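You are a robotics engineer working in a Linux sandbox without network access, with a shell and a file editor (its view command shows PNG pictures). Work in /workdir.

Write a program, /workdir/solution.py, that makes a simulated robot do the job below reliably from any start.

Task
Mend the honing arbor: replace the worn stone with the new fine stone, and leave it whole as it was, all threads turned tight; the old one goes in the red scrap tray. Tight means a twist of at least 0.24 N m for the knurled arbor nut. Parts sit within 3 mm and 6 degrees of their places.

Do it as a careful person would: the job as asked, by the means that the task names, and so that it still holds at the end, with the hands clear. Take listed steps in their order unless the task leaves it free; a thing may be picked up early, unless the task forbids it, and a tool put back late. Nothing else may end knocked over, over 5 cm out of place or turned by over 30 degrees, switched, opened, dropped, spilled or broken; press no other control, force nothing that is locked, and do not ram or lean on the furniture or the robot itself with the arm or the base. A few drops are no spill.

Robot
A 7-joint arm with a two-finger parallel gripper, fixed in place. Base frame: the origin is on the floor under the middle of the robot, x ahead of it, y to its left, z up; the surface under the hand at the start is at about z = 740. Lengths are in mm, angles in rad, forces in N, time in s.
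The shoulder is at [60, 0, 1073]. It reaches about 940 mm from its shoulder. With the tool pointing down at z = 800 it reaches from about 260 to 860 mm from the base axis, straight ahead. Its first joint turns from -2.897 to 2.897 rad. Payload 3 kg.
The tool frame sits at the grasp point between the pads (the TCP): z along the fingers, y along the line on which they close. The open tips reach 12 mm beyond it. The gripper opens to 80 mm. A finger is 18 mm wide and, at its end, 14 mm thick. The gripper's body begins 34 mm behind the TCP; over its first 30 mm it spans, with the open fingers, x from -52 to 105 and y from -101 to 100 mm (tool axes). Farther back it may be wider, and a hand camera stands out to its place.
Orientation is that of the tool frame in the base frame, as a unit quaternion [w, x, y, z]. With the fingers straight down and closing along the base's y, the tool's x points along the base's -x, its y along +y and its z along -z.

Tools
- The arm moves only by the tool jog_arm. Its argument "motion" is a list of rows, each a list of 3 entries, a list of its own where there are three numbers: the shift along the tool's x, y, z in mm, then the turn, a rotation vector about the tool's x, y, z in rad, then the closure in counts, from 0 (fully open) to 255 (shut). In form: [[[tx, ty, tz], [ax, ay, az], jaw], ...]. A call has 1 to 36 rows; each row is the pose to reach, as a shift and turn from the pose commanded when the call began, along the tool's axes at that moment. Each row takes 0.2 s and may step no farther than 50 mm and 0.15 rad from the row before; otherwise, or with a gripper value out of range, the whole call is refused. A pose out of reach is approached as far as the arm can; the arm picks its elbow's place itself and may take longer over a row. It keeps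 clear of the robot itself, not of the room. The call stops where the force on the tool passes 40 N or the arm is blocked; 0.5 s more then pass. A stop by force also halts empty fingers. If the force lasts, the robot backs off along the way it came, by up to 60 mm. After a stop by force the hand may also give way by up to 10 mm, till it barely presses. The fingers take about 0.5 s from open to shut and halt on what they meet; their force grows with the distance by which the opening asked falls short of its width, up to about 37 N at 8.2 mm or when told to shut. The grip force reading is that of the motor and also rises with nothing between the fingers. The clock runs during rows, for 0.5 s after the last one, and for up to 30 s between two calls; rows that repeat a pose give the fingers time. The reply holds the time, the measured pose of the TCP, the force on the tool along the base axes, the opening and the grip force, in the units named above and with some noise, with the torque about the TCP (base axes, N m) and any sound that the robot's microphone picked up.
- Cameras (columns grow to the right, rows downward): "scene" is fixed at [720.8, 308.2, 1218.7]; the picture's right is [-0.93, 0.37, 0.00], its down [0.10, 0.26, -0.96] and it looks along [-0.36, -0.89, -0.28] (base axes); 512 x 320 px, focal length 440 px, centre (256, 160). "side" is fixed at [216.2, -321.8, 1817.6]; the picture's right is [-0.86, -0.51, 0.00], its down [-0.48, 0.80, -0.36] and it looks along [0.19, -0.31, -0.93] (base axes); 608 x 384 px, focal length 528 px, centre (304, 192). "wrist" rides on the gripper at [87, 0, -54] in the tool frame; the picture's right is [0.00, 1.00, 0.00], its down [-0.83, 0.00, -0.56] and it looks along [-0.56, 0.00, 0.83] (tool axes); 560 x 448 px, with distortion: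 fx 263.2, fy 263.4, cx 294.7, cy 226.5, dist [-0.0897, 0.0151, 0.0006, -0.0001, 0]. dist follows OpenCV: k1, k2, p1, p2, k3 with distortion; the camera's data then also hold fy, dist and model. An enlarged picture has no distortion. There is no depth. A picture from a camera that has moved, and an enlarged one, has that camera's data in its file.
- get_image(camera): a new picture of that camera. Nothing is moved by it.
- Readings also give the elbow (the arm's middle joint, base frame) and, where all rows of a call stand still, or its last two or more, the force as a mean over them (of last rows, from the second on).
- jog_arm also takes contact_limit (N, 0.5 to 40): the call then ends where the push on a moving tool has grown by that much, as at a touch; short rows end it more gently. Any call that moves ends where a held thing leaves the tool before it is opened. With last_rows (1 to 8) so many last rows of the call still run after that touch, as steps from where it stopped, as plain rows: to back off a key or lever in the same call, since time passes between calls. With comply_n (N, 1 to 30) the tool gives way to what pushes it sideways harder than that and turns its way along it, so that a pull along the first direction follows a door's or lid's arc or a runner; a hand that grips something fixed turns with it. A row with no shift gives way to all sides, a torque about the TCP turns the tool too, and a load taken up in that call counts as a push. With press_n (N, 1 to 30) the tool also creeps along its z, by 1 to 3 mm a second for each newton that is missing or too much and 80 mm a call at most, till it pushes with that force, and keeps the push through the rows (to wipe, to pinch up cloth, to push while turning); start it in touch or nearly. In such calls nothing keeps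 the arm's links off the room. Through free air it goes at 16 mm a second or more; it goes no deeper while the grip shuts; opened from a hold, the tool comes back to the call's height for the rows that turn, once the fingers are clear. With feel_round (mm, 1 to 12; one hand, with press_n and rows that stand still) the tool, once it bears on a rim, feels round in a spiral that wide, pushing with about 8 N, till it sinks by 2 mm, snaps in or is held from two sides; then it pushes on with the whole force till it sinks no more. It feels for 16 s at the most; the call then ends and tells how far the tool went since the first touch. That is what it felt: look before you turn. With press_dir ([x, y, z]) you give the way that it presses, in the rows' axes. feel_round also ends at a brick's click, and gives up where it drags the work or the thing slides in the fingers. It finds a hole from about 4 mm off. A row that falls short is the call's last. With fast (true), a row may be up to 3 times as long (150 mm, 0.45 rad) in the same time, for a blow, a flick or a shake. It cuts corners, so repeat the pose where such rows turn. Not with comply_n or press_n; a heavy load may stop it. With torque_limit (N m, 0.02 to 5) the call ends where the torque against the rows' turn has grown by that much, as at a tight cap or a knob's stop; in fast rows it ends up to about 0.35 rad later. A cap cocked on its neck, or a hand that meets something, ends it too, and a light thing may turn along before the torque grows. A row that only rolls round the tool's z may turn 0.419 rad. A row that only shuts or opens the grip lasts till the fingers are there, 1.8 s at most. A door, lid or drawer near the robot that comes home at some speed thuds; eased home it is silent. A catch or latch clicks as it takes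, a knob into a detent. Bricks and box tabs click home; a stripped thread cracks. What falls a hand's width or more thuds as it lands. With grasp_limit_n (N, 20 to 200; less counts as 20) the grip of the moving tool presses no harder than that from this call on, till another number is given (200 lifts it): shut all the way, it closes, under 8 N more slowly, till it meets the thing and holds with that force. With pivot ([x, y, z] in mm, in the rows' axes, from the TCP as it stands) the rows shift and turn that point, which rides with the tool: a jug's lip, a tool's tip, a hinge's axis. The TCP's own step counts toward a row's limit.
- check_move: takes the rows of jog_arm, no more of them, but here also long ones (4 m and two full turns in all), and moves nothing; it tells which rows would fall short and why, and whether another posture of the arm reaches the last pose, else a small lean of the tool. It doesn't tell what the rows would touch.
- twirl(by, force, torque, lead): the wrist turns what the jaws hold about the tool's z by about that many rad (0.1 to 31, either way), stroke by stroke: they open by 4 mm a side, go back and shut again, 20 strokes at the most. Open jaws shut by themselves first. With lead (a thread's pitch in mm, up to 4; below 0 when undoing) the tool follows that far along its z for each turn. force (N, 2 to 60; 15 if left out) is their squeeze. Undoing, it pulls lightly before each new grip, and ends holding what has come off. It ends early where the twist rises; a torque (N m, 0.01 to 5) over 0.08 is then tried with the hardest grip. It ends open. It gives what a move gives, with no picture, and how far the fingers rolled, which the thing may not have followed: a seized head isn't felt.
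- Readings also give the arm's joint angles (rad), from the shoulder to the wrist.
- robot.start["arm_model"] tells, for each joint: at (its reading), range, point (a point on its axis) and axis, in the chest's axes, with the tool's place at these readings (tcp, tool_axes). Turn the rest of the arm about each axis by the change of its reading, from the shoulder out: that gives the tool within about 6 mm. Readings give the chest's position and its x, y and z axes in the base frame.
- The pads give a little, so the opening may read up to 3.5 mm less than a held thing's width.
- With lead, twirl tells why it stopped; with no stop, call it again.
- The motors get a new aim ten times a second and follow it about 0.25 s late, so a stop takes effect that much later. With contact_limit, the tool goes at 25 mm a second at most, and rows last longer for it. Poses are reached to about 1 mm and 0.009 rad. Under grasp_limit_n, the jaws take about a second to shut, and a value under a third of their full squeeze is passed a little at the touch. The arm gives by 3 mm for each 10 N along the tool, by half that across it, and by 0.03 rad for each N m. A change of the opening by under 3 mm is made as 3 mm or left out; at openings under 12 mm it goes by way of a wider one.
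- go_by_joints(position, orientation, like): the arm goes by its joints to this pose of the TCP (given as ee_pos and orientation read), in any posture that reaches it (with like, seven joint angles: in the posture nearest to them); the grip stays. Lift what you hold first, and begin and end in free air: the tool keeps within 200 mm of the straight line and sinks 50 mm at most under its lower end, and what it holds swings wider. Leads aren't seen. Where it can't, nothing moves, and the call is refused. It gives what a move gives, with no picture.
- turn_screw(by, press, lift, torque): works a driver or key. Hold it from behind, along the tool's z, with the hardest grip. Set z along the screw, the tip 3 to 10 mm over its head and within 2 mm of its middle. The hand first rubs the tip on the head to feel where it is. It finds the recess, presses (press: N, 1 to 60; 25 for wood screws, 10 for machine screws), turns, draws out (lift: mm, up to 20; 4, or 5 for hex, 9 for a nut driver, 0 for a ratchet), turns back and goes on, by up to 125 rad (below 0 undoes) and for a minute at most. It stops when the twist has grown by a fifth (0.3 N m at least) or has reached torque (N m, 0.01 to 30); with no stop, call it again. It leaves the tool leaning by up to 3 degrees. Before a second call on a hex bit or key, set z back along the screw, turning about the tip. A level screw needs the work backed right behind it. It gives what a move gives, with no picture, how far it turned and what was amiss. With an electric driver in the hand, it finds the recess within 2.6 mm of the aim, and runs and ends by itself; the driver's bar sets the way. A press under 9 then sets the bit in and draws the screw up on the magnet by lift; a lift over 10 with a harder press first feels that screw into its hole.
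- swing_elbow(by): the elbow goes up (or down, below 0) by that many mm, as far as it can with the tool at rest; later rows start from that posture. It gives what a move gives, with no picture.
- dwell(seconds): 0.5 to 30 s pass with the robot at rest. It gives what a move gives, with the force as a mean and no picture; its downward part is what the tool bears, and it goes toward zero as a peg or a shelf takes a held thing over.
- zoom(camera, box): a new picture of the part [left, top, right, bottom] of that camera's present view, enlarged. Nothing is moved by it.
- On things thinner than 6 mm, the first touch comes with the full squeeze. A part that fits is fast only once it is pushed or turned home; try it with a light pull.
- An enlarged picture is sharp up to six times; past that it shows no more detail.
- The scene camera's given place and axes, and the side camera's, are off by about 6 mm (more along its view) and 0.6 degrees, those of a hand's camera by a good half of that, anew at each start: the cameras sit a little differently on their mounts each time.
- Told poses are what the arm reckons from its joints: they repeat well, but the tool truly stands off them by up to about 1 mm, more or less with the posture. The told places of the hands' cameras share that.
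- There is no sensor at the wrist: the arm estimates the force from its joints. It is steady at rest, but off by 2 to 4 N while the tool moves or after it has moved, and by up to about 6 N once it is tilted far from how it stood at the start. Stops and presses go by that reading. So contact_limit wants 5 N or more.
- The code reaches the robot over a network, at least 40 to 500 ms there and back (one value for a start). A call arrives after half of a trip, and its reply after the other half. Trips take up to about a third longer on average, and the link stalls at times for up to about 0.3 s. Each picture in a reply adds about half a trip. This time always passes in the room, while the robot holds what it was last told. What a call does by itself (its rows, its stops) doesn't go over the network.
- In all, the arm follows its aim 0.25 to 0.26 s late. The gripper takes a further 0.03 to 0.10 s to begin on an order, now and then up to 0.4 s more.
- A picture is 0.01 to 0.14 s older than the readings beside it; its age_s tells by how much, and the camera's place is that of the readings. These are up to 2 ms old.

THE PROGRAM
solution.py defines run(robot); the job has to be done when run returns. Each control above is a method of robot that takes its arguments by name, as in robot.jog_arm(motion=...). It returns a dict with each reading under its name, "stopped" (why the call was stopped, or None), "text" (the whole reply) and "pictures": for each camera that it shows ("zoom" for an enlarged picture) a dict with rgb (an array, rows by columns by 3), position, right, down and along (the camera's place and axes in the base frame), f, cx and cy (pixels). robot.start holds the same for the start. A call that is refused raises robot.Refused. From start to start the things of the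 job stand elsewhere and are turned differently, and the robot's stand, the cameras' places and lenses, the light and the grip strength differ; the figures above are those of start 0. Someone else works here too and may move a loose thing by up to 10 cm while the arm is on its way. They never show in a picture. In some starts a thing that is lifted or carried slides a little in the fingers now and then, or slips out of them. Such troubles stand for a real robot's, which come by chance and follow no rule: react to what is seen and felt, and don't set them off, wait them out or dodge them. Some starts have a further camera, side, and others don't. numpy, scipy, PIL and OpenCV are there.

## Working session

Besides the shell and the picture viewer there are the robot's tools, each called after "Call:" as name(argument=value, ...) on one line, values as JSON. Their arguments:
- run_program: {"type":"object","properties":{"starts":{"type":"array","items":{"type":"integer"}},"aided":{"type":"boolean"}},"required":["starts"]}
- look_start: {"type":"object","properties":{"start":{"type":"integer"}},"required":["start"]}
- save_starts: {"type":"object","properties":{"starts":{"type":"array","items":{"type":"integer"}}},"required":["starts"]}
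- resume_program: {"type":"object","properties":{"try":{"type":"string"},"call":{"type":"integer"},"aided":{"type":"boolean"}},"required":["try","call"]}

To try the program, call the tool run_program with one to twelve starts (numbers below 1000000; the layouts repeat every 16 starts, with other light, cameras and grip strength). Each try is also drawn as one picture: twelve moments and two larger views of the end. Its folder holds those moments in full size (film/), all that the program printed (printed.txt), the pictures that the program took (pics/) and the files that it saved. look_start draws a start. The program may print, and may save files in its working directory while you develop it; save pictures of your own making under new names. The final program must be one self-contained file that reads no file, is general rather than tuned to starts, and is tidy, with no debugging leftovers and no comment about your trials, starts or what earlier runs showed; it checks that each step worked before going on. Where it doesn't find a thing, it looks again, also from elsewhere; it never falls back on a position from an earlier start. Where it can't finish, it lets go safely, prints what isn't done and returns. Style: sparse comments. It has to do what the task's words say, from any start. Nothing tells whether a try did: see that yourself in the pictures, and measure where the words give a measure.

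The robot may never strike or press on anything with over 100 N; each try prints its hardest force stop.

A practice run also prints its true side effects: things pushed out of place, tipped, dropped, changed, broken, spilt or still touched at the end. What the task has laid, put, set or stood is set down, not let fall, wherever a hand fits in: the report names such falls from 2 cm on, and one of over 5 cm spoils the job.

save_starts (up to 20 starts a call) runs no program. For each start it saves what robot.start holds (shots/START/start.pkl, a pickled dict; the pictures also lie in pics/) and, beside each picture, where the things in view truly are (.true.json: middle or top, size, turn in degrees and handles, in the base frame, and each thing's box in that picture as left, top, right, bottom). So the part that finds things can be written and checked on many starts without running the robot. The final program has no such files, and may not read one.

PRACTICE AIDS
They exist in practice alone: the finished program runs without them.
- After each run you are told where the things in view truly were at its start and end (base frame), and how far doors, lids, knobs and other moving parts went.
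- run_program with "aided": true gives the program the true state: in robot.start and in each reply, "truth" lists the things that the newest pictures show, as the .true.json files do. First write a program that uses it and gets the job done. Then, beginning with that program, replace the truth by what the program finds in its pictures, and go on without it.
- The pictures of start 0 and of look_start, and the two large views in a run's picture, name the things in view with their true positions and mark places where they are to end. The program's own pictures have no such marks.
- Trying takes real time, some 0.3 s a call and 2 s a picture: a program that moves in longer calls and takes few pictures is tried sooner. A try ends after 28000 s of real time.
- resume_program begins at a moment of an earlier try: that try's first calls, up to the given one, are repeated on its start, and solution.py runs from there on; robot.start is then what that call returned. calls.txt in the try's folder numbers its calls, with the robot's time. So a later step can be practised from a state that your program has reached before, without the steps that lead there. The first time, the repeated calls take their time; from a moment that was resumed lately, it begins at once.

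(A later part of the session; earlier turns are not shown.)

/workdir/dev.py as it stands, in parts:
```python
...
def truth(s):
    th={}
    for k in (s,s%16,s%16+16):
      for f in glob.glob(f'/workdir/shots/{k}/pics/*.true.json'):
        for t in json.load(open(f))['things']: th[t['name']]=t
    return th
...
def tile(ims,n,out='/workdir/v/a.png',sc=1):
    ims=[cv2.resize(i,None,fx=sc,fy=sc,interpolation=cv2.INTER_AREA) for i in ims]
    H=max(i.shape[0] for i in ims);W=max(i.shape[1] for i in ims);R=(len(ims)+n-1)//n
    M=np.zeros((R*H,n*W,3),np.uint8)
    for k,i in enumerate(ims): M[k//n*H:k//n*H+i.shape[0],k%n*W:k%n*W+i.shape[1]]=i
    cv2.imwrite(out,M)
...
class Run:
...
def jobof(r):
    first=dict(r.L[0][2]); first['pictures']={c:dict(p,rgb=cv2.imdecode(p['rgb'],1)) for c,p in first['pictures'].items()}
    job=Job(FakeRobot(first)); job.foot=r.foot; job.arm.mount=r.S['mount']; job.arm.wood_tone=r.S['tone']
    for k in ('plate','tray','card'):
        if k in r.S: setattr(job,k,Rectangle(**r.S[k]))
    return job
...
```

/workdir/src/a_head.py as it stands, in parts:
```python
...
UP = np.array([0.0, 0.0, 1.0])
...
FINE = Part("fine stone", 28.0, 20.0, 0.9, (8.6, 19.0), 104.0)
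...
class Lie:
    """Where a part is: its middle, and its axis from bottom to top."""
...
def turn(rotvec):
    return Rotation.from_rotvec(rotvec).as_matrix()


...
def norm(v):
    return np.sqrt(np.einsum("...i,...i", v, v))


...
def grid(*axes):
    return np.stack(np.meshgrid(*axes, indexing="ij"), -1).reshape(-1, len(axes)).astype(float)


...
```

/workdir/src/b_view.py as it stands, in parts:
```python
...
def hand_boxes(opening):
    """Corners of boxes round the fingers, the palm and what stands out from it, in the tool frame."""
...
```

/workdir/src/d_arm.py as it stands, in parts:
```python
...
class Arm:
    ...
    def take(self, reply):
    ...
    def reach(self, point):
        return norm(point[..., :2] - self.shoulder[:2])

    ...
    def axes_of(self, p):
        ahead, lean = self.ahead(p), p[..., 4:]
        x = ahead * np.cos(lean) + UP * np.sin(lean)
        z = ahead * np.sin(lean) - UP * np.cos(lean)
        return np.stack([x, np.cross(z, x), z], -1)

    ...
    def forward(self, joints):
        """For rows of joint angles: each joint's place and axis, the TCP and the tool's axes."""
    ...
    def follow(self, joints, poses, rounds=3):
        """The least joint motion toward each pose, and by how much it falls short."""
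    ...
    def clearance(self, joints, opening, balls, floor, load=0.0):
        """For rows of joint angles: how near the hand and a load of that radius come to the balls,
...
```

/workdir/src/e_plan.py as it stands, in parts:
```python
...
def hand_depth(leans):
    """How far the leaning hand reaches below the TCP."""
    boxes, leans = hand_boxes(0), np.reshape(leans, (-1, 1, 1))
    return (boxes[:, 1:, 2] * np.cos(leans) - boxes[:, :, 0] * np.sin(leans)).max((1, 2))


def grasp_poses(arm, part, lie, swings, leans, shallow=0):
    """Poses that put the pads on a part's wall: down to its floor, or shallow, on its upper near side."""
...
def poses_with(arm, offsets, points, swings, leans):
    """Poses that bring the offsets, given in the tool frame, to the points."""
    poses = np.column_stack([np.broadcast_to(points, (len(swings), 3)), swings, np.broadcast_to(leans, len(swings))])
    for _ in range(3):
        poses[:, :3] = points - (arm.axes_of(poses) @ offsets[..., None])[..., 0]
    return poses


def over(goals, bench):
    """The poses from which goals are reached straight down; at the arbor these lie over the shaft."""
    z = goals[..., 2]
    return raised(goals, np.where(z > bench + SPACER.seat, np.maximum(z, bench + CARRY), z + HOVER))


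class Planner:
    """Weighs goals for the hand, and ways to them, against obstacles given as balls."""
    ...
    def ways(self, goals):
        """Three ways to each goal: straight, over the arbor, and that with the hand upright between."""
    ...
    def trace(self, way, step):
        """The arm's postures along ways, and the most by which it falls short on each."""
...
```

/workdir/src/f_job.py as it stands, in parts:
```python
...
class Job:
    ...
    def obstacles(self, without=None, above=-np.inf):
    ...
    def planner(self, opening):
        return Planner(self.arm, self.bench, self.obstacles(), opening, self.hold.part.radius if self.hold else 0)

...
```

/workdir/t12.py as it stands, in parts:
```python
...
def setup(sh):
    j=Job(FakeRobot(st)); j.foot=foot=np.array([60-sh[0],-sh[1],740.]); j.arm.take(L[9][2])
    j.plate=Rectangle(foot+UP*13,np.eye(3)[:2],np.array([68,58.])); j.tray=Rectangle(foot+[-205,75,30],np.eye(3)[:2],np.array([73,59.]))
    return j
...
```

```bash
cd /workdir && cat t20.py t12.py dev.py ed.py build.sh devlog.py resume_head.py; ls runs | tail -30
```

```text
from dev import *
r=Run(25,14); job=jobof(r); arm=job.arm; arm.take(r.L[199][2])
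lie=Lie(np.array([823,451,job.bench+10.]),UP); job.lies={FINE:lie}
print(arm.joints)
swings, leans, sides = grid(SWINGS, LEANS[LEANS > 0.39], [-47, 47]).T
corners = np.column_stack([np.full(len(sides), -9), sides, np.full(len(sides), 12)])
P=job.planner(80); near=job.obstacles(FINE,above=job.bench)
H=poses_with(arm,corners,lie.centre+6*UP,swings,leans)
def report(H,tag):
  J,w=P.trace(P.ways(H)[0],30); J=J[-1]; J,short=arm.follow(J,H,6)
  gaps=arm.clearance(J,80,near,job.bench)
  for k in np.argsort(-(np.minimum(gaps,10)-short))[:8]:
    g=[arm.clearance(J[[k]],80,near[i:i+1],0)[0] for i in range(0,len(near))]; b=near[np.argmin(g)]
    print(tag[k],np.degrees(H[k,3:]).round(),'gap',gaps[k].round(1),'short',short[k].round(1),J[k],(b-[*job.foot,0]).round(),((b[:3]-H[k,:3])@arm.axes_of(H[k])).round())
  print()
report(H,sides)
G=grid(SWINGS,LEANS,[0,1]); report(grasp_poses(arm,FINE,lie,*G.T),G[:,2])
print(arm.limits.T)
from dev import *
import time
from multiprocessing import Pool
L=ldlog(8,5); st=dict(L[0][2]); st['pictures']={k:dict(p,rgb=cv2.imdecode(p['rgb'],1)) for k,p in st['pictures'].items()}
def setup(sh):
    j=Job(FakeRobot(st)); j.foot=foot=np.array([60-sh[0],-sh[1],740.]); j.arm.take(L[9][2])
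    j.plate=Rectangle(foot+UP*13,np.eye(3)[:2],np.array([68,58.])); j.tray=Rectangle(foot+[-205,75,30],np.eye(3)[:2],np.array([73,59.]))
    return j
def code(a):
    sh,x,y=a; j=setup(sh); arm=j.arm
    if abs(x)<98 and abs(y)<88 and norm(np.maximum(np.abs([x,y])-np.array([70,60.]),0))<28: return '#'
    if abs(x+205)<103 and abs(y-75)<88: return '='
    lie=Lie(j.foot+[x,y,10],UP); ob=j.obstacles(); P=Planner(arm,740,ob,76)
    s,l,h=grid(SWINGS,LEANS,[0,1]).T
    c=P.weigh(grasp_poses(arm,FINE,lie,s,l,h),ob).min(0)
    if np.isfinite(c[h==0]).any(): return '.'
    if np.isfinite(c).any(): return 's'
    s,l,h=grid(SWINGS,LEANS[np.abs(LEANS)>0.39],[-47,47]).T
    c=P.weigh(poses_with(arm,np.column_stack([-9*np.sign(l),h,12+0*h]),lie.centre+UP*6,s,l),ob).min(0)
    return 'h' if np.isfinite(c).any() else 'X' if arm.reach(lie.centre)<900 else ' '
if __name__=='__main__':
    xs=range(-100,260,25); ys=range(215,-110,-25)
    with Pool() as p:
        R=[np.array(p.map(code,[(sh,x,y) for y in ys for x in xs])).reshape(len(ys),-1) for sh in [(-107,-707),(93,-708),(-57,-757)]]
    for k,y in enumerate(ys): print('%4d'%y,' | '.join(''.join(r[k]) for r in R))
    for s in (0,2,9,13,14,15):
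        th=truth(s); a=np.array(th['worn stone']['centre']); Rm=turn(UP*np.radians(th['worn stone']['yaw']))
        print(s,code((((np.array([60,0,0])-a)@Rm)[:2],*((th['fine stone']['centre']-a)@Rm)[:2])))
import glob,pickle,json,sys
exec(''.join(open(f).read() for f in sorted(glob.glob('/workdir/src/*.py'))))
def qR(q): return Rotation.from_quat([q[1],q[2],q[3],q[0]]).as_matrix()
def ld(f): return pickle.load(open(f,'rb'))
def truth(s):
    th={}
    for k in (s,s%16,s%16+16):
      for f in glob.glob(f'/workdir/shots/{k}/pics/*.true.json'):
        for t in json.load(open(f))['things']: th[t['name']]=t
    return th
def canvas(v,sc=2): return cv2.resize(v.rgb[:,:,::-1].astype(np.uint8),None,fx=sc,fy=sc,interpolation=cv2.INTER_CUBIC)
def dots(im,v,P,col=(0,255,0),sc=2,r=1):
    for u in v.project(np.asarray(P,float).reshape(-1,3)): cv2.circle(im,tuple(int(round(k)) for k in ((u+.5)*sc-.5)*16),16*r,col,-1,cv2.LINE_AA,4)
def tile(ims,n,out='/workdir/v/a.png',sc=1):
    ims=[cv2.resize(i,None,fx=sc,fy=sc,interpolation=cv2.INTER_AREA) for i in ims]
    H=max(i.shape[0] for i in ims);W=max(i.shape[1] for i in ims);R=(len(ims)+n-1)//n
    M=np.zeros((R*H,n*W,3),np.uint8)
    for k,i in enumerate(ims): M[k//n*H:k//n*H+i.shape[0],k%n*W:k%n*W+i.shape[1]]=i
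    cv2.imwrite(out,M)
np.set_printoptions(precision=2,suppress=True,linewidth=170)
def ldlog(run,s='*'):
    L=ld(glob.glob(f'/workdir/runs/{run:03d}_start{s}/log.pkl')[0])
    hand=None
    for n,kw,o in L:
        if 'ee_pos' in o: hand=(np.array(o['ee_pos']),qR(o['orientation']),o['grip_width'])
        o['hand']=hand
    return L
def lview(L,i,m=np.zeros(6),cam=None,tone=1.0):
    o=L[i][2]; cam=cam or list(o['pictures'])[0]; p=o['pictures'][cam]
    w=cam=='wrist' or L[i][1].get('camera')=='wrist'
    return View(dict(p,rgb=cv2.imdecode(p['rgb'],1)),m if w else np.zeros(6),o['hand'] if w else None,tone)
def startof(run): return int(glob.glob(f'/workdir/runs/{run:03d}_*')[0].split('start')[1])
class FakeRobot:
    def __init__(s,start): s.start=start

S8=[1,2,3,4,5,7,9,10,12,14,15,16]
CARDS={1:(819,734,-37),2:(782,754,-34),3:(788,760,-58),4:(795,788,-32),5:(273,1008,0),7:(1119,-149,-99),9:(828,772,-52),10:(531,-852,-140),12:(1026,-158,-104),14:(897,677,-37),15:(1065,-111,-100),0:(588,-827,-127)}
class Run:
    def __init__(s,run,st):
        s.L=ldlog(run,st); s.S=ld(f'/workdir/runs/{run:03d}_start{st}/state.pkl'); s.foot=s.S['foot']
    def view(s,i):
        o=s.L[i][2]; p=list(o['pictures'].values())[0]; ax=np.column_stack([p[k] for k in ('right','down','along')])
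        return View(dict(p,rgb=cv2.imdecode(p['rgb'],1),position=o['hand'][0]+ax@s.S['lens']),s.S['mount'],o['hand'],s.S['tone'])
    def track(s,name,a=0,b=None,all=False):
        last=None
        for i,(n,kw,o) in list(enumerate(s.L))[a:b]:
            t=[t for t in o.get('truth') or [] if t['name']==name]
            cur=(t[-1]['centre'],t[-1].get('tilt')) if t else None
            if all or (t and (last is None or norm(np.array(cur[0])-last[0])>3)):
                print(i,n,o.get('time'),o['hand'][0],o['hand'][2],cur,(o.get('stopped') or '')[:60]); last=cur or last
def outline(im,v,part,lie,col=(0,255,0),sc=1):
    P,_,_=loose_shape(part).edges(v,lie.centre,lie.axes); dots(im,v,lie.centre+P@lie.axes.T,col,sc)
def jobof(r):
    first=dict(r.L[0][2]); first['pictures']={c:dict(p,rgb=cv2.imdecode(p['rgb'],1)) for c,p in first['pictures'].items()}
    job=Job(FakeRobot(first)); job.foot=r.foot; job.arm.mount=r.S['mount']; job.arm.wood_tone=r.S['tone']
    for k in ('plate','tray','card'):
        if k in r.S: setattr(job,k,Rectangle(**r.S[k]))
    return job
PARTS={'knurled arbor nut':NUT,'clamping sleeve':SLEEVE,'wheel flange':FLANGE,'worn stone':WORN,'fine stone':FINE}
class F:
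    def __init__(s,p): s.p='/workdir/'+p; s.s=open(s.p).read()
    def __enter__(s): return s
    def __exit__(s,t,*a):
        if t is None: open(s.p,'w').write(s.s)
    def rep(s,old,new,n=1):
        assert n is None or s.s.count(old)==n,(s.s.count(old),old); s.s=s.s.replace(old,new)
    def between(s,a,b,new):
        i=s.s.index(a); j=s.s.index(b,i) if b else len(s.s); s.s=s.s[:i]+new+s.s[j:]
cd /workdir; cat src/*.py > solution.py; [ "$1" = final ] || cat devlog.py >> solution.py; python3 -m py_compile solution.py; wc -l solution.py


_run = run
def run(robot):
    import pickle, os, time, builtins
    log = []
    notes = open('notes.txt', 'w')
    def keep(name, kw, o):
        o2 = {k: v for k, v in o.items() if k != 'pictures'}
        o2['pictures'] = {c: dict(p, rgb=cv2.imencode('.png', p['rgb'])[1]) for c, p in o.get('pictures', {}).items()}
        log.append((name, kw, o2))
        st = o.get('stopped')
        if st and 'as much as' not in st: print('STOP', st[:150])
        snd = [l for l in o.get('text', '').splitlines() if l.startswith(('sound', 'heard'))]
        if snd: print('SOUND', snd)
    class Proxy:
        start = robot.start
        Refused = robot.Refused
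        def __getattr__(self, name):
            def call(**kw):
                o = getattr(robot, name)(**kw)
                keep(name, kw, o)
                return o
            return call
    def say(*a):
        t = [o['time'] for _, _, o in log if o.get('time') is not None][-1]
        builtins.print(f'[{len(log) - 1}|{t:.0f}]', *a, file=notes, flush=True)
        if str(a[0])[:2] in ('Tr', 'St', 'Do', 'Th'): builtins.print(f'[{len(log) - 1}]', *a)
    globals()['print'] = say
    keep('start', {}, robot.start)
    np.set_printoptions(precision=2, suppress=True, linewidth=200)
    jobs = []
    init = Job.__init__
    def spy(self, r):
        init(self, r); jobs.append(self)
    Job.__init__ = spy
    try:
        _run(Proxy())
    except Exception as e:
        import traceback
        traceback.print_exc(file=notes); notes.flush(); builtins.print('CRASH', repr(e)[:200])
    finally:
        pickle.dump(log, open('log.pkl', 'wb'))
        j = jobs[0]
        pickle.dump(dict(mount=j.arm.mount, tone=j.arm.wood_tone, foot=j.foot, lens=j.arm.lens_offset,
                         **{k: vars(getattr(j, k)) for k in ('plate', 'tray', 'card') if getattr(j, k)}), open('state.pkl', 'wb'))


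def revive(robot, folder, jaw):
    import pickle
    L = pickle.load(open(f'/workdir/runs/{folder}/log.pkl', 'rb')); S = pickle.load(open(f'/workdir/runs/{folder}/state.pkl', 'rb'))
    first = dict(L[0][2]); first['pictures'] = {c: dict(p, rgb=cv2.imdecode(p['rgb'], 1)) for c, p in first['pictures'].items()}
    class R:
        start = first; Refused = robot.Refused; last = robot.start
        def __getattr__(self, n):
            def call(**kw):
                o = R.last = getattr(robot, n)(**kw)
                o2 = {k: v for k, v in o.items() if k != 'pictures'}
                o2['pictures'] = {c: dict(p, rgb=cv2.imencode('.png', p['rgb'])[1]) for c, p in o.get('pictures', {}).items()}
                LOG.append((n, kw, o2))
                st = o.get('stopped')
                if st and 'as much as' not in st: print('STOP', st[:90])
                return o
            return call
    import builtins
    LOG.append(L[0]); notes = open('notes.txt', 'w'); pickle.dump(S, open('state.pkl', 'wb'))
    def say(*a):
        builtins.print(f'[{len(LOG) - 1}|0]', *a, file=notes, flush=True)
    globals()['print'] = say
    job = Job(R()); arm = job.arm
    arm.take(robot.start); arm.aim = (arm.tcp, arm.axes); arm.jaw = jaw
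    arm.mount, arm.wood_tone, job.foot = S['mount'], S['tone'], S['foot']
    for k in ('plate', 'tray', 'card'): setattr(job, k, Rectangle(**S[k]))
    job.cells = cells_round(job.foot); job.bare = np.zeros(job.cells.shape[:2], bool)
    np.set_printoptions(precision=2, suppress=True, linewidth=200)
    return job


LOG = []
TRUE = {'nut': 'knurled arbor nut', 'sleeve': 'clamping sleeve', 'flange': 'wheel flange', 'worn stone': 'worn stone', 'fine stone': 'fine stone'}
def true(job, part):
    return [(t['centre'], t['tilt']) for t in job.robot.last.get('truth') or [] if t['name'] == TRUE[part.name] and t['centre'][2] != 805]
def run(robot):
    import pickle, traceback
    try: trial(robot)
    except Exception: print('CRASH', traceback.format_exc())
    finally: pickle.dump(LOG, open('log.pkl', 'wb'))
009_start8
010_start8
011_start8
012_start8
013_start0
013_start10
013_start14
013_start15
013_start2
013_start9
014_start9
015_start9
016_start9
017_start9
018_start0
018_start13
018_start14
018_start2
019_start9
020_start9
021_start9
022_start9
023_start9
024_start9
025_start10
025_start12
025_start14
025_start15
025_start2
025_start7
```

Call:
look_start(start=14)

```text
time: 0.0
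ee_pos: [433.1, 132.6, 1089.1]
orientation: [0.001, 0.0, 1.0, 0.0]
contact_force: [0.0, 0.0, 0.0]
wrist_torque: [0.0, 0.0, 0.0]
grip_width: 79.9
grip_force: 0.0
joint angles: [0.302, -0.482, 0.037, 2.51, 0.017, 1.114, 0.326]
elbow: [-11.0, -19.0, 1390.9]
chest position: [-0.0, 0.1, 1073.0]
chest axes: [[1.0, 0.0, 0.0], [0.0, 1.0, 0.0], [0.0, 0.0, 1.0]]
pictures: runs/026_start14/pics/000_scene.png, runs/026_start14/pics/000_wrist.png, runs/026_start14/pics/000_side.png
```

```bash
cd /workdir && python3 t20.py; cat runs/025_start14/notes.txt | head -60; ls runs/025_start14 runs/025_start14/film
```

```text
[ 1.25  0.35 -0.66  1.85  0.41  0.48 -3.41]
47.0 [15. 45.] gap -25.3 short 0.9 [ 0.36  1.39  0.4   0.96 -0.09  0.1  -3.62] [  0.   0. 140.   8.] [ -23.  -75. -177.]
47.0 [30. 42.] gap -11.0 short 17.6 [ 0.08  1.56  0.92  0.92 -0.74  0.38 -3.62] [  0.   0. 161.   6.] [   8. -107. -168.]
47.0 [30. 45.] gap -11.0 short 18.2 [ 0.04  1.6   0.99  0.94 -0.81  0.34 -3.62] [13. 16. 80. 12.] [ -26. -103.  -95.]
47.0 [15. 42.] gap -30.7 short 1.3 [ 0.4   1.38  0.33  0.93 -0.02  0.17 -3.62] [  0.   0. 140.   8.] [ -33.  -75. -176.]
-47.0 [15. 42.] gap -27.1 short 8.7 [ 0.36  1.51  0.3   0.64  0.02  0.32 -3.62] [  0.   0. 161.   6.] [ -27. -153. -200.]
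47.0 [30. 36.] gap -23.0 short 18.8 [ 0.16  1.5   0.8   0.85 -0.6   0.49 -3.62] [  0.   0. 161.   6.] [ -11. -107. -169.]
47.0 [ 0. 36.] gap -42.1 short 0.0 [ 0.74  1.54 -0.41  0.59  0.61  0.45 -3.35] [  0.   0. 158.   6.] [ -63.  -34. -203.]
-47.0 [-45.  36.] gap -42.5 short 0.0 [ 0.95  1.54 -0.91  0.81  0.52  0.65 -2.23] [  0.   0. 140.   8.] [ -74.   32. -189.]

1.0 [-150.  -24.] gap -5.8 short 33.0 [ 0.58  1.37 -0.17  0.71  0.51  0.78 -0.78] [  0.   0. 161.   6.] [  45.  147. -168.]
1.0 [15. 45.] gap -38.1 short 1.8 [ 0.33  1.46  0.41  0.84 -0.09  0.15 -3.62] [  0.   0. 140.   8.] [ -20. -113. -181.]
1.0 [-180.  -16.] gap 0.7 short 42.4 [ 0.64  1.42 -0.27  0.55  0.31  0.93 -0.05] [  0.   0. 161.   6.] [ 125.   72. -177.]
1.0 [ 0. 45.] gap -43.5 short 0.0 [ 0.67  1.45 -0.21  0.81  0.58  0.12 -3.5 ] [  0.   0. 125.   8.] [ -48.  -72. -188.]
1.0 [15. 42.] gap -43.3 short 2.2 [ 0.37  1.44  0.33  0.81 -0.02  0.22 -3.62] [  0.   0. 155.   6.] [ -20. -113. -191.]
1.0 [-15.  42.] gap -45.6 short 0.0 [ 0.84  1.54 -0.64  0.76  0.63  0.28 -2.95] [-14.   0.  97.   9.] [ -96.  -29. -182.]
0.0 [15. 45.] gap -42.9 short 3.5 [ 0.35  1.54  0.43  0.71 -0.11  0.2  -3.62] [  0.   0. 135.   8.] [ -20. -114. -187.]
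1.0 [-30.  42.] gap -46.9 short 0.0 [ 0.88  1.64 -0.89  0.64  0.54  0.48 -2.44] [  0.   0. 155.   6.] [ -48.   23. -216.]

[[-2.86 -1.73 -2.86  0.1  -2.86 -0.58 -3.65]
 [ 2.86  1.73  2.86  3.04  2.86  3.12  2.08]]
[15|25] calibrated [ 2.81  1.42  1.92 -0.   -0.   -0.  ] [636.68 424.08 740.  ] [0.69 0.76 0.74 0.74]
[22|39] felt [np.float64(1.299897116706802), np.float64(1.299897116706802)]
[29|46] loose? fine stone [823.21 450.64 751.25]  0.67 True
[29|46] grasp nut [0. 0. 0.] [-20. -19. -18.] 1 22
[32|50] on shaft? nut [ 0.03 -0.46  0.19] 0.73
[35|54] gripped nut 35.3 [-0.61 -0.03 -0.29]
[39|60] on shaft? nut [-0.06  0.06 -0.14] 0.81
[46|71] on shaft? nut [-0.25  0.16  1.23] 0.85
[53|82] on shaft? nut [-0.24  0.11  2.56] 0.85
[60|93] on shaft? nut [-0.11  0.04  3.88] 0.84
[67|106] on shaft? nut [-0.3   0.05  5.46] 0.84
[74|118] on shaft? nut [ 0.05 -0.03  6.79] 0.84
[81|129] on shaft? nut [-0.09  0.22  8.16] 0.84
[86|138] pull [0. 0. 0.] [-2.6  1.4  0.5]
[91|144] on shaft? nut [-0.21  0.09  9.55] 0.84
[95|152] pull [0.2 0.2 4.6] [-0.3  0.   0.2]
[98|154] hold nut [0.3  0.02 5.3 ] moved [ 0.61  0.02 -0.35] -0.4 0.83
[98|154] carry (array([536.68, 274.08, 741.3 ]), array([-15.  ,  -0.43]), array([-22., -21., -20.]), 1)
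[101|158] hold nut [0.39 0.06 5.28] moved [ 0.09  0.06 -0.02] 0.3 0.84
[105|164] set down nut [-0.65 -0.7   0.42]
[109|169] loose? nut [535.13 273.06 749.72]  0.86 True
[109|169] grasp sleeve [-15.   0.   0.] [-12. -11. -10.] 1 250
[112|172] on shaft? sleeve [ 0.02 -0.47 -0.09] 0.63
[115|178] gripped sleeve 27.2 [-0.71 -0.32 -0.2 ]
[118|182] hold sleeve [0.27 0.01 4.48] moved [-0.49  0.01  0.28] -0.0 0.87
[118|182] carry (array([461.68, 474.08, 741.3 ]), array([-45.  ,   0.04]), array([-22., -21., -20.]), 1)
[121|185] hold sleeve [ 0.3  -0.02  4.52] moved [ 0.03 -0.02  0.04] -0.0 0.83
[125|192] set down sleeve [-0.39 -0.06 -0.62]
[129|196] loose? sleeve [461.52 474.15 749.98]  0.86 True
[129|196] grasp flange [-30.   0.   0.] [-2. -1. -0.] 1 250
[132|200] on shaft? flange [ 0.02 -0.05 -0.06] 0.7
[135|206] gripped flange 41.2 [-0.   -0.23  0.4 ]
[138|210] hold flange [ 0.56 -0.03  8.8 ] moved [ 0.48 -0.03 -0.  ] 0.0 0.85
[138|210] carry (array([686.68, 249.08, 741.3 ]), array([-30.  ,  -0.29]), array([-23., -22., -21.]), 3)
[142|215] hold flange [ 0.62 -0.04  8.77] moved [ 0.06 -0.04 -0.03] 0.1 0.84
[146|222] set down flange [0.57 0.13 0.13]
[150|226] loose? flange [686.89 249.57 746.4 ]  0.79 True
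[153|230] deliver worn stone [-24. -16.  -9.  -4.   0.   4.   9.  16.  23.]
[153|230] grasp worn stone [15. 45.  0.] [101. 102. 103.] 1 41
[156|236] on shaft? worn stone [0.01 0.45 1.36] 0.66
[159|242] gripped worn stone 55.3 [0.61 0.89 0.15]
[162|246] hold worn stone [-8.9   0.08 10.51] moved [-5.98  0.08  4.37] 3.4 0.7
[162|246] carry (array([611.68, 149.08, 741.3 ]), array([-90.  ,  47.29]), array([-21., -20., -18.]), 1)
[165|252] hold worn stone [-9.17 -0.02 10.69] moved [-0.27 -0.02  0.18] 1.6 0.68
[168|258] set down worn stone [ 0.65 -0.26 -2.85]
[172|263] loose? worn stone [612.29 148.57 751.56]  0.49 True
[172|263] grasp worn stone [-90.01   0.     0.  ] [-22. -21. -20.] 1 540
[175|267] loose? worn stone [612.6  149.07 750.32]  0.77 True
[178|272] gripped worn stone 55.3 [ 0.4   0.13 -0.33]
[181|275] hold worn stone [-0.37 -0.01  2.95] moved [-0.39 -0.01 -0.03] -0.1 0.82
[181|275] carry (array([538.04, 614.19, 745.3 ]), array([-30.  ,  -0.09]), array([-1.,  0.,  1.]), 3)
[186|284] hold worn stone [-0.33  0.03  2.94] moved [ 0.04  0.03 -0.01] 0.1 0.76
[188|286] tray red 0.7758620689655172
[191|291] set down worn stone [ 0.26  1.08 -0.74]
[195|295] loose? worn stone [538.21 615.34 754.8 ]  0.79 True
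[198|300] scrapped? [-10.41  -1.07] 0.0
[198|300] deliver fine stone [36. 42. 45.]
[198|300] Trying again, since the hand can't get at the fine stone.
[199|303] deliver fine stone [36. 42. 45.]
[199|303] Trying again, since the hand can't get at the fine stone.
runs/025_start14:
calls.txt
film
film.png
log.pkl
notes.txt
pics
printed.txt
solution.py
state.pkl

runs/025_start14/film:
00_0s.png
01_16s.png
02_41s.png
03_59s.png
04_82s.png
05_100s.png
06_128s.png
07_151s.png
08_192s.png
09_229s.png
10_283s.png
11_318s.png
```

View /workdir/runs/026_start14/pics/000_side.png

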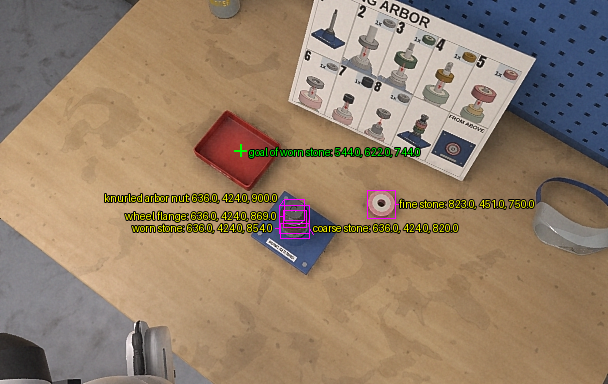

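View /workdir/runs/025_start14/film.png

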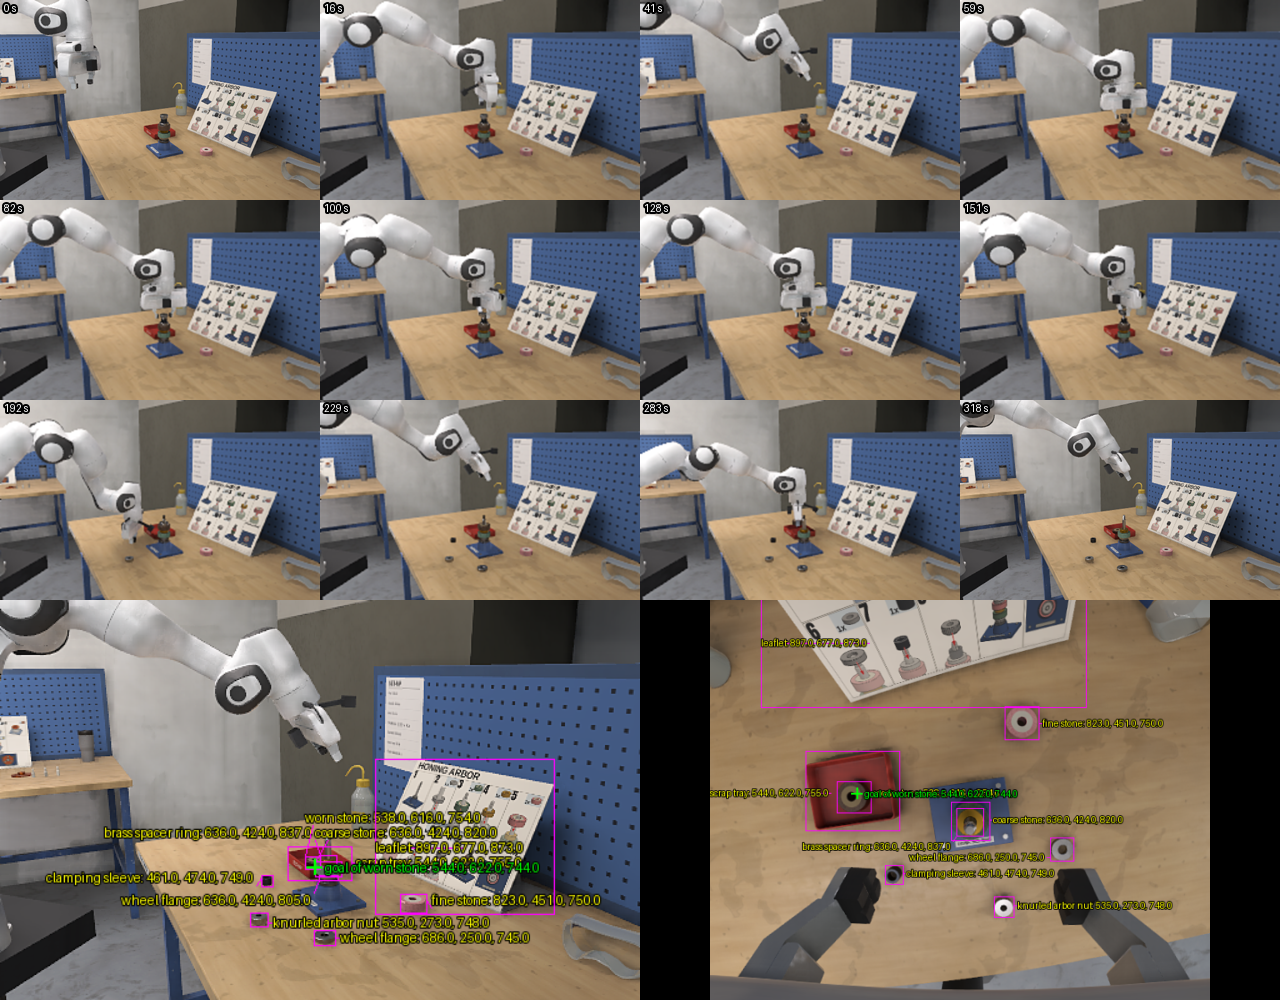

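```bash
cd /workdir && cat > t21.py <<'E'
from dev import *
r=Run(25,14); job=jobof(r); arm=job.arm; arm.take(r.L[199][2])
lie=Lie(np.array([823,451,job.bench+10.]),UP); job.lies={FINE:lie}
SW=np.radians(np.arange(-270,-361,-7.5)); LE=np.radians([23,30,36,42,45,50,55])
swings, leans, sides = grid(SW, LE, [-47, 47]).T
corners = np.column_stack([np.full(len(sides), -9), sides, np.full(len(sides), 12)])
P=job.planner(80); near=job.obstacles(FINE,above=job.bench)
H=poses_with(arm,corners,lie.centre+6*UP,swings,leans)
def report(H,tag):
 for wi in (0,2):
  J,w=P.trace(P.ways(over(H,job.bench))[wi],30); J=J[-1]; J,short=arm.follow(J,H,12)
  gaps=arm.clearance(J,80,near,job.bench)
  for k in np.argsort(-(np.minimum(gaps,30)-5*short))[:8]:
    g=[arm.clearance(J[[k]],80,near[i:i+1],0)[0] for i in range(0,len(near))]; b=near[np.argmin(g)]
    print(wi,tag[k],np.degrees(H[k,3:]).round(),'gap',gaps[k].round(1),'short',short[k].round(1),w[k].round(1),J[k],(b-[*job.foot,0]).round(),((b[:3]-H[k,:3])@arm.axes_of(H[k])).round())
  print()
report(H,sides)
G=grid(SW,LE,[0,1]); report(grasp_poses(arm,FINE,lie,*G.T),G[:,2])
E
python3 t21.py
```

```text
0 47.0 [-300.   55.] gap 7.1 short 0.0 553.5 [ 0.73  1.62 -1.    0.65  2.15  1.27  1.32] [19. -9. 80. 12.] [  26. -121.  -50.]
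0 47.0 [-300.   50.] gap 5.2 short 0.0 551.6 [ 0.73  1.62 -1.02  0.62  2.06  1.24  1.38] [21.  0. 80. 12.] [  26. -119.  -46.]
0 47.0 [-300.   45.] gap 3.5 short 0.0 549.1 [ 0.7   1.61 -0.97  0.55  1.9   1.2   1.46] [21.  0. 80. 12.] [  21. -119.  -48.]
0 47.0 [-308.   42.] gap -0.8 short 0.0 545.9 [ 0.81  1.53 -0.92  0.73  1.83  1.1   1.51] [21.  0. 80. 12.] [   3. -115.  -63.]
0 47.0 [-308.   45.] gap -0.8 short 0.0 546.5 [ 0.83  1.54 -0.95  0.77  1.94  1.12  1.46] [21.  0. 80. 12.] [   7. -115.  -63.]
0 47.0 [-308.   55.] gap -0.8 short 0.0 546.0 [ 0.85  1.56 -1.    0.85  2.21  1.2   1.32] [21.  0. 80. 12.] [  19. -115.  -59.]
0 47.0 [-308.   50.] gap -0.8 short 0.0 546.8 [ 0.84  1.54 -0.97  0.82  2.07  1.15  1.38] [21.  0. 80. 12.] [  13. -115.  -61.]
0 47.0 [-315.   42.] gap -7.2 short 0.0 539.8 [ 0.87  1.5  -0.89  0.82  1.84  0.99  1.57] [21.  0. 80. 12.] [ -12. -109.  -77.]

2 47.0 [-300.   55.] gap 7.1 short 0.0 0.0 [ 0.65  1.54 -0.7   0.63  1.84  1.18  1.29] [19. -9. 80. 12.] [  26. -121.  -50.]
2 47.0 [-300.   50.] gap 5.2 short 0.0 0.0 [ 0.66  1.54 -0.73  0.6   1.77  1.16  1.36] [21.  0. 80. 12.] [  26. -119.  -46.]
2 47.0 [-308.   36.] gap -0.7 short 0.0 0.0 [ 0.76  1.54 -0.85  0.62  1.61  1.07  1.63] [21.  0. 80. 12.] [  -5. -115.  -64.]
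2 47.0 [-308.   42.] gap -0.8 short 0.0 0.0 [ 0.78  1.5  -0.8   0.73  1.72  1.06  1.5 ] [21.  0. 80. 12.] [   3. -115.  -63.]
2 47.0 [-308.   45.] gap -0.8 short 0.0 0.0 [ 0.78  1.48 -0.78  0.76  1.77  1.06  1.44] [21.  0. 80. 12.] [   7. -115.  -63.]
2 47.0 [-308.   55.] gap -0.8 short 0.0 0.0 [ 0.76  1.46 -0.71  0.83  1.93  1.09  1.27] [21.  0. 80. 12.] [  19. -115.  -59.]
2 47.0 [-308.   50.] gap -0.8 short 0.0 0.0 [ 0.77  1.47 -0.74  0.8   1.85  1.07  1.35] [21.  0. 80. 12.] [  13. -115.  -61.]
2 47.0 [-315.   30.] gap -3.1 short 0.0 0.0 [ 0.77  1.58 -0.92  0.55  1.53  1.02  1.87] [21.  0. 80. 12.] [ -30. -109.  -74.]

0 1.0 [-322.   55.] gap 23.2 short 0.0 562.7 [ 0.8   1.63 -0.99  0.67  2.22  0.88  1.54] [19. -9. 80. 12.] [ -12. -139. -100.]
0 1.0 [-330.   55.] gap 6.8 short 0.0 553.3 [ 0.87  1.59 -0.95  0.77  2.23  0.76  1.57] [  0.   0. 161.   6.] [  43. -147. -162.]
0 1.0 [-322.   50.] gap 18.5 short 2.8 561.7 [ 0.74  1.66 -0.99  0.55  2.06  0.85  1.68] [  0.   0. 161.   6.] [  46. -160. -153.]
0 0.0 [-330.   55.] gap 0.9 short 0.0 556.7 [ 0.82  1.66 -0.99  0.64  2.24  0.73  1.62] [  0.   0. 161.   6.] [  49. -149. -171.]
0 1.0 [-330.   50.] gap -2.3 short 0.0 553.2 [ 0.84  1.61 -0.96  0.69  2.08  0.75  1.71] [  0.   0. 161.   6.] [  33. -147. -169.]
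0 1.0 [-330.   45.] gap -8.4 short 0.0 554.0 [ 0.8   1.63 -0.96  0.61  1.91  0.75  1.85] [  0.   0. 161.   6.] [  19. -147. -172.]
0 1.0 [-338.   55.] gap -16.8 short 0.0 562.2 [ 0.92  1.59 -0.95  0.79  2.25  0.63  1.65] [  0.   0. 161.   6.] [  33. -131. -177.]
0 0.0 [-338.   55.] gap -23.4 short 0.0 565.2 [ 0.87  1.65 -0.97  0.68  2.24  0.6   1.69] [  0.   0. 161.   6.] [  39. -133. -186.]

2 1.0 [-322.   55.] gap 23.2 short 0.0 0.4 [ 0.74  1.57 -0.78  0.65  2.03  0.82  1.51] [19. -9. 80. 12.] [ -12. -139. -100.]
2 1.0 [-330.   55.] gap 7.7 short 0.0 37.5 [ 0.84  1.56 -0.87  0.76  2.16  0.73  1.55] [  0.   0. 161.   6.] [  43. -147. -162.]
2 0.0 [-330.   55.] gap 1.7 short 0.0 37.5 [ 0.79  1.63 -0.88  0.63  2.14  0.7   1.61] [  0.   0. 161.   6.] [  49. -149. -171.]
2 1.0 [-330.   50.] gap -2.0 short 0.0 37.5 [ 0.83  1.6  -0.91  0.69  2.04  0.73  1.7 ] [  0.   0. 161.   6.] [  33. -147. -169.]
2 1.0 [-330.   45.] gap -8.5 short 0.0 37.5 [ 0.8   1.63 -0.96  0.61  1.91  0.76  1.86] [  0.   0. 161.   6.] [  19. -147. -172.]
2 1.0 [-338.   55.] gap -17.5 short 0.0 73.4 [ 0.93  1.61 -1.    0.8   2.29  0.65  1.66] [  0.   0. 161.   6.] [  33. -131. -177.]
2 0.0 [-338.   55.] gap -23.8 short 0.0 73.4 [ 0.88  1.66 -1.01  0.69  2.27  0.61  1.7 ] [  0.   0. 161.   6.] [  39. -133. -186.]
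2 1.0 [-338.   50.] gap -25.8 short 0.0 73.4 [ 0.91  1.64 -1.04  0.75  2.15  0.66  1.81] [  0.   0. 161.   6.] [  21. -131. -183.]
```

```bash
cd /workdir && cat > t22.py <<'E'
from dev import *
for s in range(16):
    th=truth(s); a=np.array(th['worn stone']['centre']); Rm=turn(UP*np.radians(th['worn stone']['yaw']))
    sh=np.array([60,0,0]); f=np.array(th['fine stone']['centre']); out=(a-sh)*[1,1,0]; out/=norm(out); left=np.cross(UP,out)
    print(s,'sh',((sh-a)@Rm)[:2].round(),'fine',((f-a)@Rm)[:2].round(),'rel',np.round([(f-a)@out,(f-a)@left]),'reach',norm((a-sh)[:2]).round(),norm((f-sh)[:2]).round(), 'tray',((th['scrap tray']['centre']-a)@Rm)[:2].round() if 'scrap tray' in th else '', 'card',((th['leaflet']['centre']-a)@Rm)[:2].round() if 'leaflet' in th else '')
E
python3 t22.py; ls shots
```

```text
0 sh [-243. -657.] fine [-27. 123.] rel [106.  68.] reach 700.0 809.0 tray  card 
1 sh [-107. -707.] fine [136.  69.] rel [  88. -125.] reach 715.0 813.0 tray  card 
2 sh [  93. -708.] fine [ 12. 128.] rel [125. -29.] reach 714.0 840.0 tray  card 
3 sh [-107. -707.] fine [-102.  -85.] rel [-99.  88.] reach 715.0 622.0 tray  card 
4 sh [ -57. -757.] fine [143. -30.] rel [ -19. -145.] reach 759.0 755.0 tray  card 
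5 sh [-140. -700.] fine [136. -57.] rel [ -29. -145.] reach 714.0 700.0 tray [-205.   75.] card 
6 sh [  93. -708.] fine [ 103. -103.] rel [-116.  -89.] reach 714.0 605.0 tray  card 
7 sh [-100. -690.] fine [ -2. -98.] rel [-97. -12.] reach 697.0 600.0 tray  card 
8 sh [-140. -700.] fine [  64. -156.] rel [-140.  -93.] reach 714.0 581.0 tray  card 
9 sh [-107. -707.] fine [ 28. 100.] rel [103. -12.] reach 715.0 818.0 tray  card 
10 sh [-242. -658.] fine [247.  60.] rel [ 142. -211.] reach 701.0 868.0 tray  card 
11 sh [-242. -658.] fine [113. -51.] rel [  -9. -124.] reach 701.0 703.0 tray  card 
12 sh [-100. -640.] fine [136. 105.] rel [ 125. -118.] reach 648.0 781.0 tray  card 
13 sh [-100. -640.] fine [42. 99.] rel [104. -26.] reach 648.0 753.0 tray  card 
14 sh [-107. -707.] fine [113. 151.] rel [167. -89.] reach 715.0 886.0 tray  card 
15 sh [-100. -690.] fine [52. 95.] rel [101. -38.] reach 697.0 800.0 tray  card 
0
1
10
11
12
13
14
15
16
17
18
19
2
20
21
22
23
24
25
26
27
28
29
3
30
31
32
33
34
35
36
37
38
39
4
5
6
7
8
9
```

```bash
cd /workdir && cat > t23.py <<'E'
from t12 import *
SW=np.radians(np.arange(30,-331,-7.5)); LE=np.radians([-30,-24,-16,-9,0,9,16,23,30,36,42,48,55,61])
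def code(a):
    sh,x,y=a; j=setup(sh); arm=j.arm
    if abs(x)<98 and abs(y)<88 and norm(np.maximum(np.abs([x,y])-np.array([70,60.]),0))<28: return '  # '
    lie=Lie(j.foot+[x,y,10],UP); ob=j.obstacles(); P=Planner(arm,740,ob,76)
    if arm.reach(lie.centre)>895: return '    '
    P.ways=(lambda w: lambda g: w(g)[2:])(P.ways)
    def best(G):
        post,worst=P.trace(P.ways(over(G,740))[0],60); J,short=arm.follow(post[-1],G,10); ok=(worst<3)&(short<.5)
        return arm.clearance(J[ok],80,ob[norm(ob[:,:2]-j.foot[:2])<110],740).max() if ok.any() else -99
    s,l,h=grid(SW,LE[1:-1],[1]).T
    g=best(grasp_poses(arm,FINE,lie,s,l,h))
    if g>4: return 's%-3d'%g
    s,l,h=grid(SW,LE[np.abs(LE)>0.39],[-47,47]).T
    g=best(poses_with(arm,np.column_stack([-9*np.sign(l),h,12+0*h]),lie.centre+UP*6,s,l))
    return 'h%-3d'%g
if __name__=='__main__':
    xs=range(-75,160,25); ys=range(165,85,-15)
    with Pool() as p:
        R=[np.array(p.map(code,[(sh,x,y) for y in ys for x in xs])).reshape(len(ys),-1) for sh in [(-107,-707),(93,-708),(-57,-757)]]
    for k,y in enumerate(ys): print('%4d'%y,' | '.join(' '.join(r[k]) for r in R))
E
time OMP_NUM_THREADS=1 python3 t23.py
```

```text
 165 s27  s20  s5   h-9  h-12 h-12 h-19                | s4   h-12 h-12 h-12 h-7  h7   h17  h31  s17  s33  |                                                  
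 150 s25  s15  s9   h2   h-11 h-9  h-2  h6   h13  h16  | s9   h3   h-9  h-6  h0   h12  h20  s14  s28  s35  |                                                  
 135 s23  s18  s7   h7   h-6  h0   h5   h7   h16  h20  | s8   h12  h0   h3   h9   s6   s20  s24  s37  s53  | h28  h13  h4   h-9                               
 120 s30  s19  s7   h13  h0   h6   h13  s15  s6   s7   | s13  h22  h7   h7   h9   s8   s11  s18  s32  s48  | s9   h20  h6   h-3  h-1  h5   h10  h14           
 105 s22  s13  s8   h7   h3   h7   s4   s10  s17  s38  | s16  s5   h6   h4   h12  s4   s14  s22  s35  s51  | s8   h23  h8   h2   h0   h5   h15  s9   s10  s20 
  90 s26  s13  s4   h1   h2   h8   s4   s7   s19  s36  | s16  s6   h1   h2   s4   s4   s13  s23  s40  s63  | s12  h14  h6   h2   h3   h8   h21  s7   s16  s24 
real	0m26.770s
user	0m49.487s
sys	0m0.084s
```

```bash
cd /workdir && cat > t24.py <<'E'
from t12 import *
SW=np.radians(np.arange(30,-331,-15)); LE=np.radians([-30,-23,23,30,38,46,54,62]); RO=np.radians([-30,-15,0,15,30])
_ax=Arm.axes_of
def ax(s,p):
    A=_ax(s,p[...,:5])
    return A@turn(p[...,5:6]*[1,0,0]) if p.shape[-1]>5 else A
Arm.axes_of=ax
C=np.array([[b[i,0],b[j,1],b[k,2]] for b in hand_boxes(80) for i in (0,1) for j in (0,1) for k in (0,1)])
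def code(a):
    sh,x,y=a; j=setup(sh); arm=j.arm
    lie=Lie(j.foot+[x,y,10],UP); ob=j.obstacles(); P=Planner(arm,740,ob,76)
    if arm.reach(lie.centre)>895: return ' '*18
    P.ways=(lambda w: lambda g: w(g)[2:])(P.ways)
    s,l,r,h=grid(SW,LE,RO,[-47,47]).T
    G=np.column_stack([np.tile(lie.centre,(len(s),1)),s,l,r]); off=np.column_stack([-9*np.sign(l),h,12+0*h])
    for _ in range(3): G[:,:3]=lie.centre+UP*7-(arm.axes_of(G)@off[...,None])[...,0]
    G=G[(G[:,2]+(arm.axes_of(G)[:,2]@C.T).min(1))>742]
    post,worst=P.trace(P.ways(over(G[:,:5],740))[0][:4],60); J=post[-1]
    for g in np.linspace(np.c_[P.ways(over(G[:,:5],740))[0][3],0*G[:,0]],G,8): J,short=arm.follow(J,g,3)
    J,short=arm.follow(J,G,10); ok=(worst<3)&(short<.5)
    if not ok.any(): return 'X'*18
    c=arm.clearance(J[ok],80,ob[norm(ob[:,:2]-j.foot[:2])<110],740); k=c.argmax()
    return '%3d(%4d,%3d,%3d) '%(c[k],*np.degrees(G[ok][k,3:]).round())
if __name__=='__main__':
    ys=range(165,100,-15)
    with Pool() as p:
      for sh,xs in [((-107,-707),range(0,130,25)),((-57,-757),range(-25,105,25))]:
        R=np.array(p.map(code,[(sh,x,y) for y in ys for x in xs])).reshape(len(ys),-1)
        for k,y in enumerate(ys): print('%4d'%y,' '.join(R[k]))
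E
time OMP_NUM_THREADS=1 python3 t24.py
```

```text
 165  -3( -15, 46,-30)   -2( -15, 46,-30)  -12( -60, 46,  0)  -17(  15, 54,-15)                                       
 150   5( -30, 46,  0)    2( -15, 38,-30)   -1(-180,-30,-30)    5(-180,-30,-30)    2(-300, 62,  0)   14(-300, 54,  0) 
 135  10( -30, 23,-15)    9( -15, 30,-30)    6(-165,-30,-30)    6(-180,-30,-30)   16(   0, 30, 30)   27(   0, 30, 30) 
 120  11( -15, 23,-30)   11( -15, 23,-30)   13(-165,-23,-30)   19(   0, 23, 30)   29(   0, 23, 30)   41(   0, 23, 30) 
 105   8(-180,-23,  0)    1(-210,-23,  0)    7( -75,-23, 30)   18(-300, 46,-15)   29(   0, 23, 30)   43(   0, 23, 30) 
 165                                                                                                                  
 150                                                                                                                  
 135  -4(   0, 46,  0)   -8(   0, 46,-30)                                                                             
 120   2(   0, 38,  0)   -7( -15, 30,-15)   -4( -15, 30, 30)    5( -15, 30,  0)    7( -15, 38,  0)   14( -15, 38,  0) 
 105  10(-180,-23,  0)   -3(  15, 23,-30)    0( -15, 23,  0)    6( -15, 23, 30)   15( -15, 30,  0)   22( -15, 30,  0) 
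real	0m8.314s
user	0m15.070s
sys	0m0.098s
```

```bash
cd /workdir && cat > t25.py <<'E'
from dev import *
r=Run(25,14); job=jobof(r); arm=job.arm; arm.take(r.L[199][2])
Q=np.array([o['joint angles'] for _,_,o in r.L if 'joint angles' in o]); T=np.array([o['ee_pos'] for _,_,o in r.L if 'joint angles' in o])
e=arm.forward(Q)[2]-T; print('fk err',e.mean(0),e.std(0),norm(e).max())
lie=Lie(np.array([823.2,450.6,job.bench+10.]),UP); job.lies={FINE:lie}
P=job.planner(80); near=job.obstacles(FINE,above=job.bench)
def report(H,SW,LE):
  J,w=P.trace(P.ways(over(H,job.bench))[2],30); J=J[-1]; J,short=arm.follow(J,H,12)
  gaps=arm.clearance(J,80,near,job.bench)
  print('     ',' '.join('%-17d'%l for l in LE))
  for i,s in enumerate(SW): print(s,' '.join('%4.0f s%3.0f w%3.0f %.2f|'%(gaps[k],short[k],w[k],J[k,3]) for k in range(i*len(LE),(i+1)*len(LE))))
SW=np.arange(-285,-320,-5); LE=[42,48,55,61,65]
s,l=np.radians(grid(SW,LE).T)
report(poses_with(arm,np.tile([-9,47,12.],(len(s),1)),lie.centre+6*UP,s,l),SW,LE)
SW=np.arange(-310,-340,-5)
s,l=np.radians(grid(SW,LE).T)
report(grasp_poses(arm,FINE,lie,s,l,0*s),SW,LE)
report(grasp_poses(arm,FINE,lie,s,l,0*s+1),SW,LE)
print(hand_depth(np.radians(LE)), 12*np.cos(np.radians(LE))+9*np.sin(np.radians(LE)))
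E
python3 t25.py
```

```text
fk err [-0.15  0.13 -0.06] [0.45 0.48 0.43] 1.5464589823027879
      42                48                55                61                65               
-285   -7 s139 w183 0.55|  -63 s222 w175 0.55|  -57 s228 w200 0.55|  -55 s210 w166 0.55|  -54 s226 w178 0.55|
-290  -42 s201 w126 0.55|   -0 s 22 w161 0.62|    3 s 69 w117 0.55|  -20 s 97 w106 0.55|  -50 s145 w157 0.55|
-295   -4 s 13 w  1 0.62|   -7 s 29 w  0 0.55|    1 s 74 w  0 0.55|    6 s 13 w  0 0.64|  -51 s144 w  0 0.55|
-300   -0 s 28 w  0 0.55|    5 s  0 w  0 0.59|    7 s  0 w  0 0.63|   11 s  0 w  0 0.63|   10 s  0 w  0 0.61|
-305    1 s  0 w  0 0.68|    1 s  0 w  0 0.74|    2 s  0 w  0 0.78|    4 s  0 w  0 0.80|    7 s  0 w  0 0.80|
-310   -2 s  0 w  0 0.77|   -2 s  0 w  0 0.83|   -3 s  0 w  0 0.87|   -2 s  0 w  0 0.89|    0 s  0 w  0 0.90|
-315   -7 s  0 w  0 0.82|   -7 s  0 w  0 0.88|   -7 s  0 w  0 0.93|   -7 s  0 w  0 0.95|   -7 s  0 w  0 0.97|
      42                48                55                61                65               
-310  -13 s152 w119 0.55|   -4 s110 w135 0.55|    3 s 78 w 54 0.55|   -1 s 75 w 84 0.55|    0 s 56 w 32 0.55|
-315   -5 s210 w196 0.55|   -5 s 67 w108 0.55|   11 s 16 w  0 0.55|  -17 s143 w  0 0.55|  -23 s124 w  0 0.55|
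-320   -7 s 63 w 54 0.55|   13 s 12 w  0 0.57|   -5 s116 w  0 0.55|   -2 s 37 w  0 0.55|   13 s  7 w  0 0.55|
-325   -7 s 14 w 13 0.60|   16 s118 w 13 0.55|   10 s 19 w 13 0.55|   17 s  0 w 13 0.64|   16 s  0 w 13 0.69|
-330   42 s125 w 37 0.55|    1 s 42 w 37 0.55|    2 s  0 w 37 0.63|   12 s  0 w 37 0.71|   12 s  0 w 37 0.75|
-335   -6 s 53 w 62 0.55|  -25 s  6 w 62 0.55|  -15 s  0 w 62 0.68|   -2 s  0 w 62 0.75|    2 s  0 w 62 0.78|
      42                48                55                61                65               
-310  -18 s189 w148 0.55|    6 s 82 w 91 0.55|    3 s 62 w 27 0.55|   26 s 15 w  0 0.64|  -26 s118 w  0 0.55|
-315  -10 s156 w 85 0.55|   19 s 16 w  0 0.64|  -14 s126 w  0 0.55|    8 s 37 w  0 0.55|   21 s 12 w  0 0.55|
-320    4 s106 w  0 0.55|    6 s102 w  0 0.55|   25 s  0 w  0 0.58|   27 s  0 w  0 0.68|   26 s  0 w  0 0.72|
-325    3 s 89 w 13 0.55|    8 s  0 w 13 0.56|   19 s  0 w 13 0.70|   19 s  0 w 13 0.77|   19 s  0 w 13 0.80|
-330  -10 s  6 w 37 0.55|   -5 s  0 w 37 0.66|    8 s  0 w 37 0.76|   10 s  0 w 37 0.82|   10 s  0 w 37 0.85|
-335  -24 s  0 w 62 0.63|  -20 s  0 w 62 0.71|   -8 s  0 w 62 0.79|    0 s  0 w 62 0.85|    0 s  0 w 62 0.88|
[14.94 14.72 21.37 27.54 31.49] [14.94 14.72 14.26 13.69 13.23]
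```

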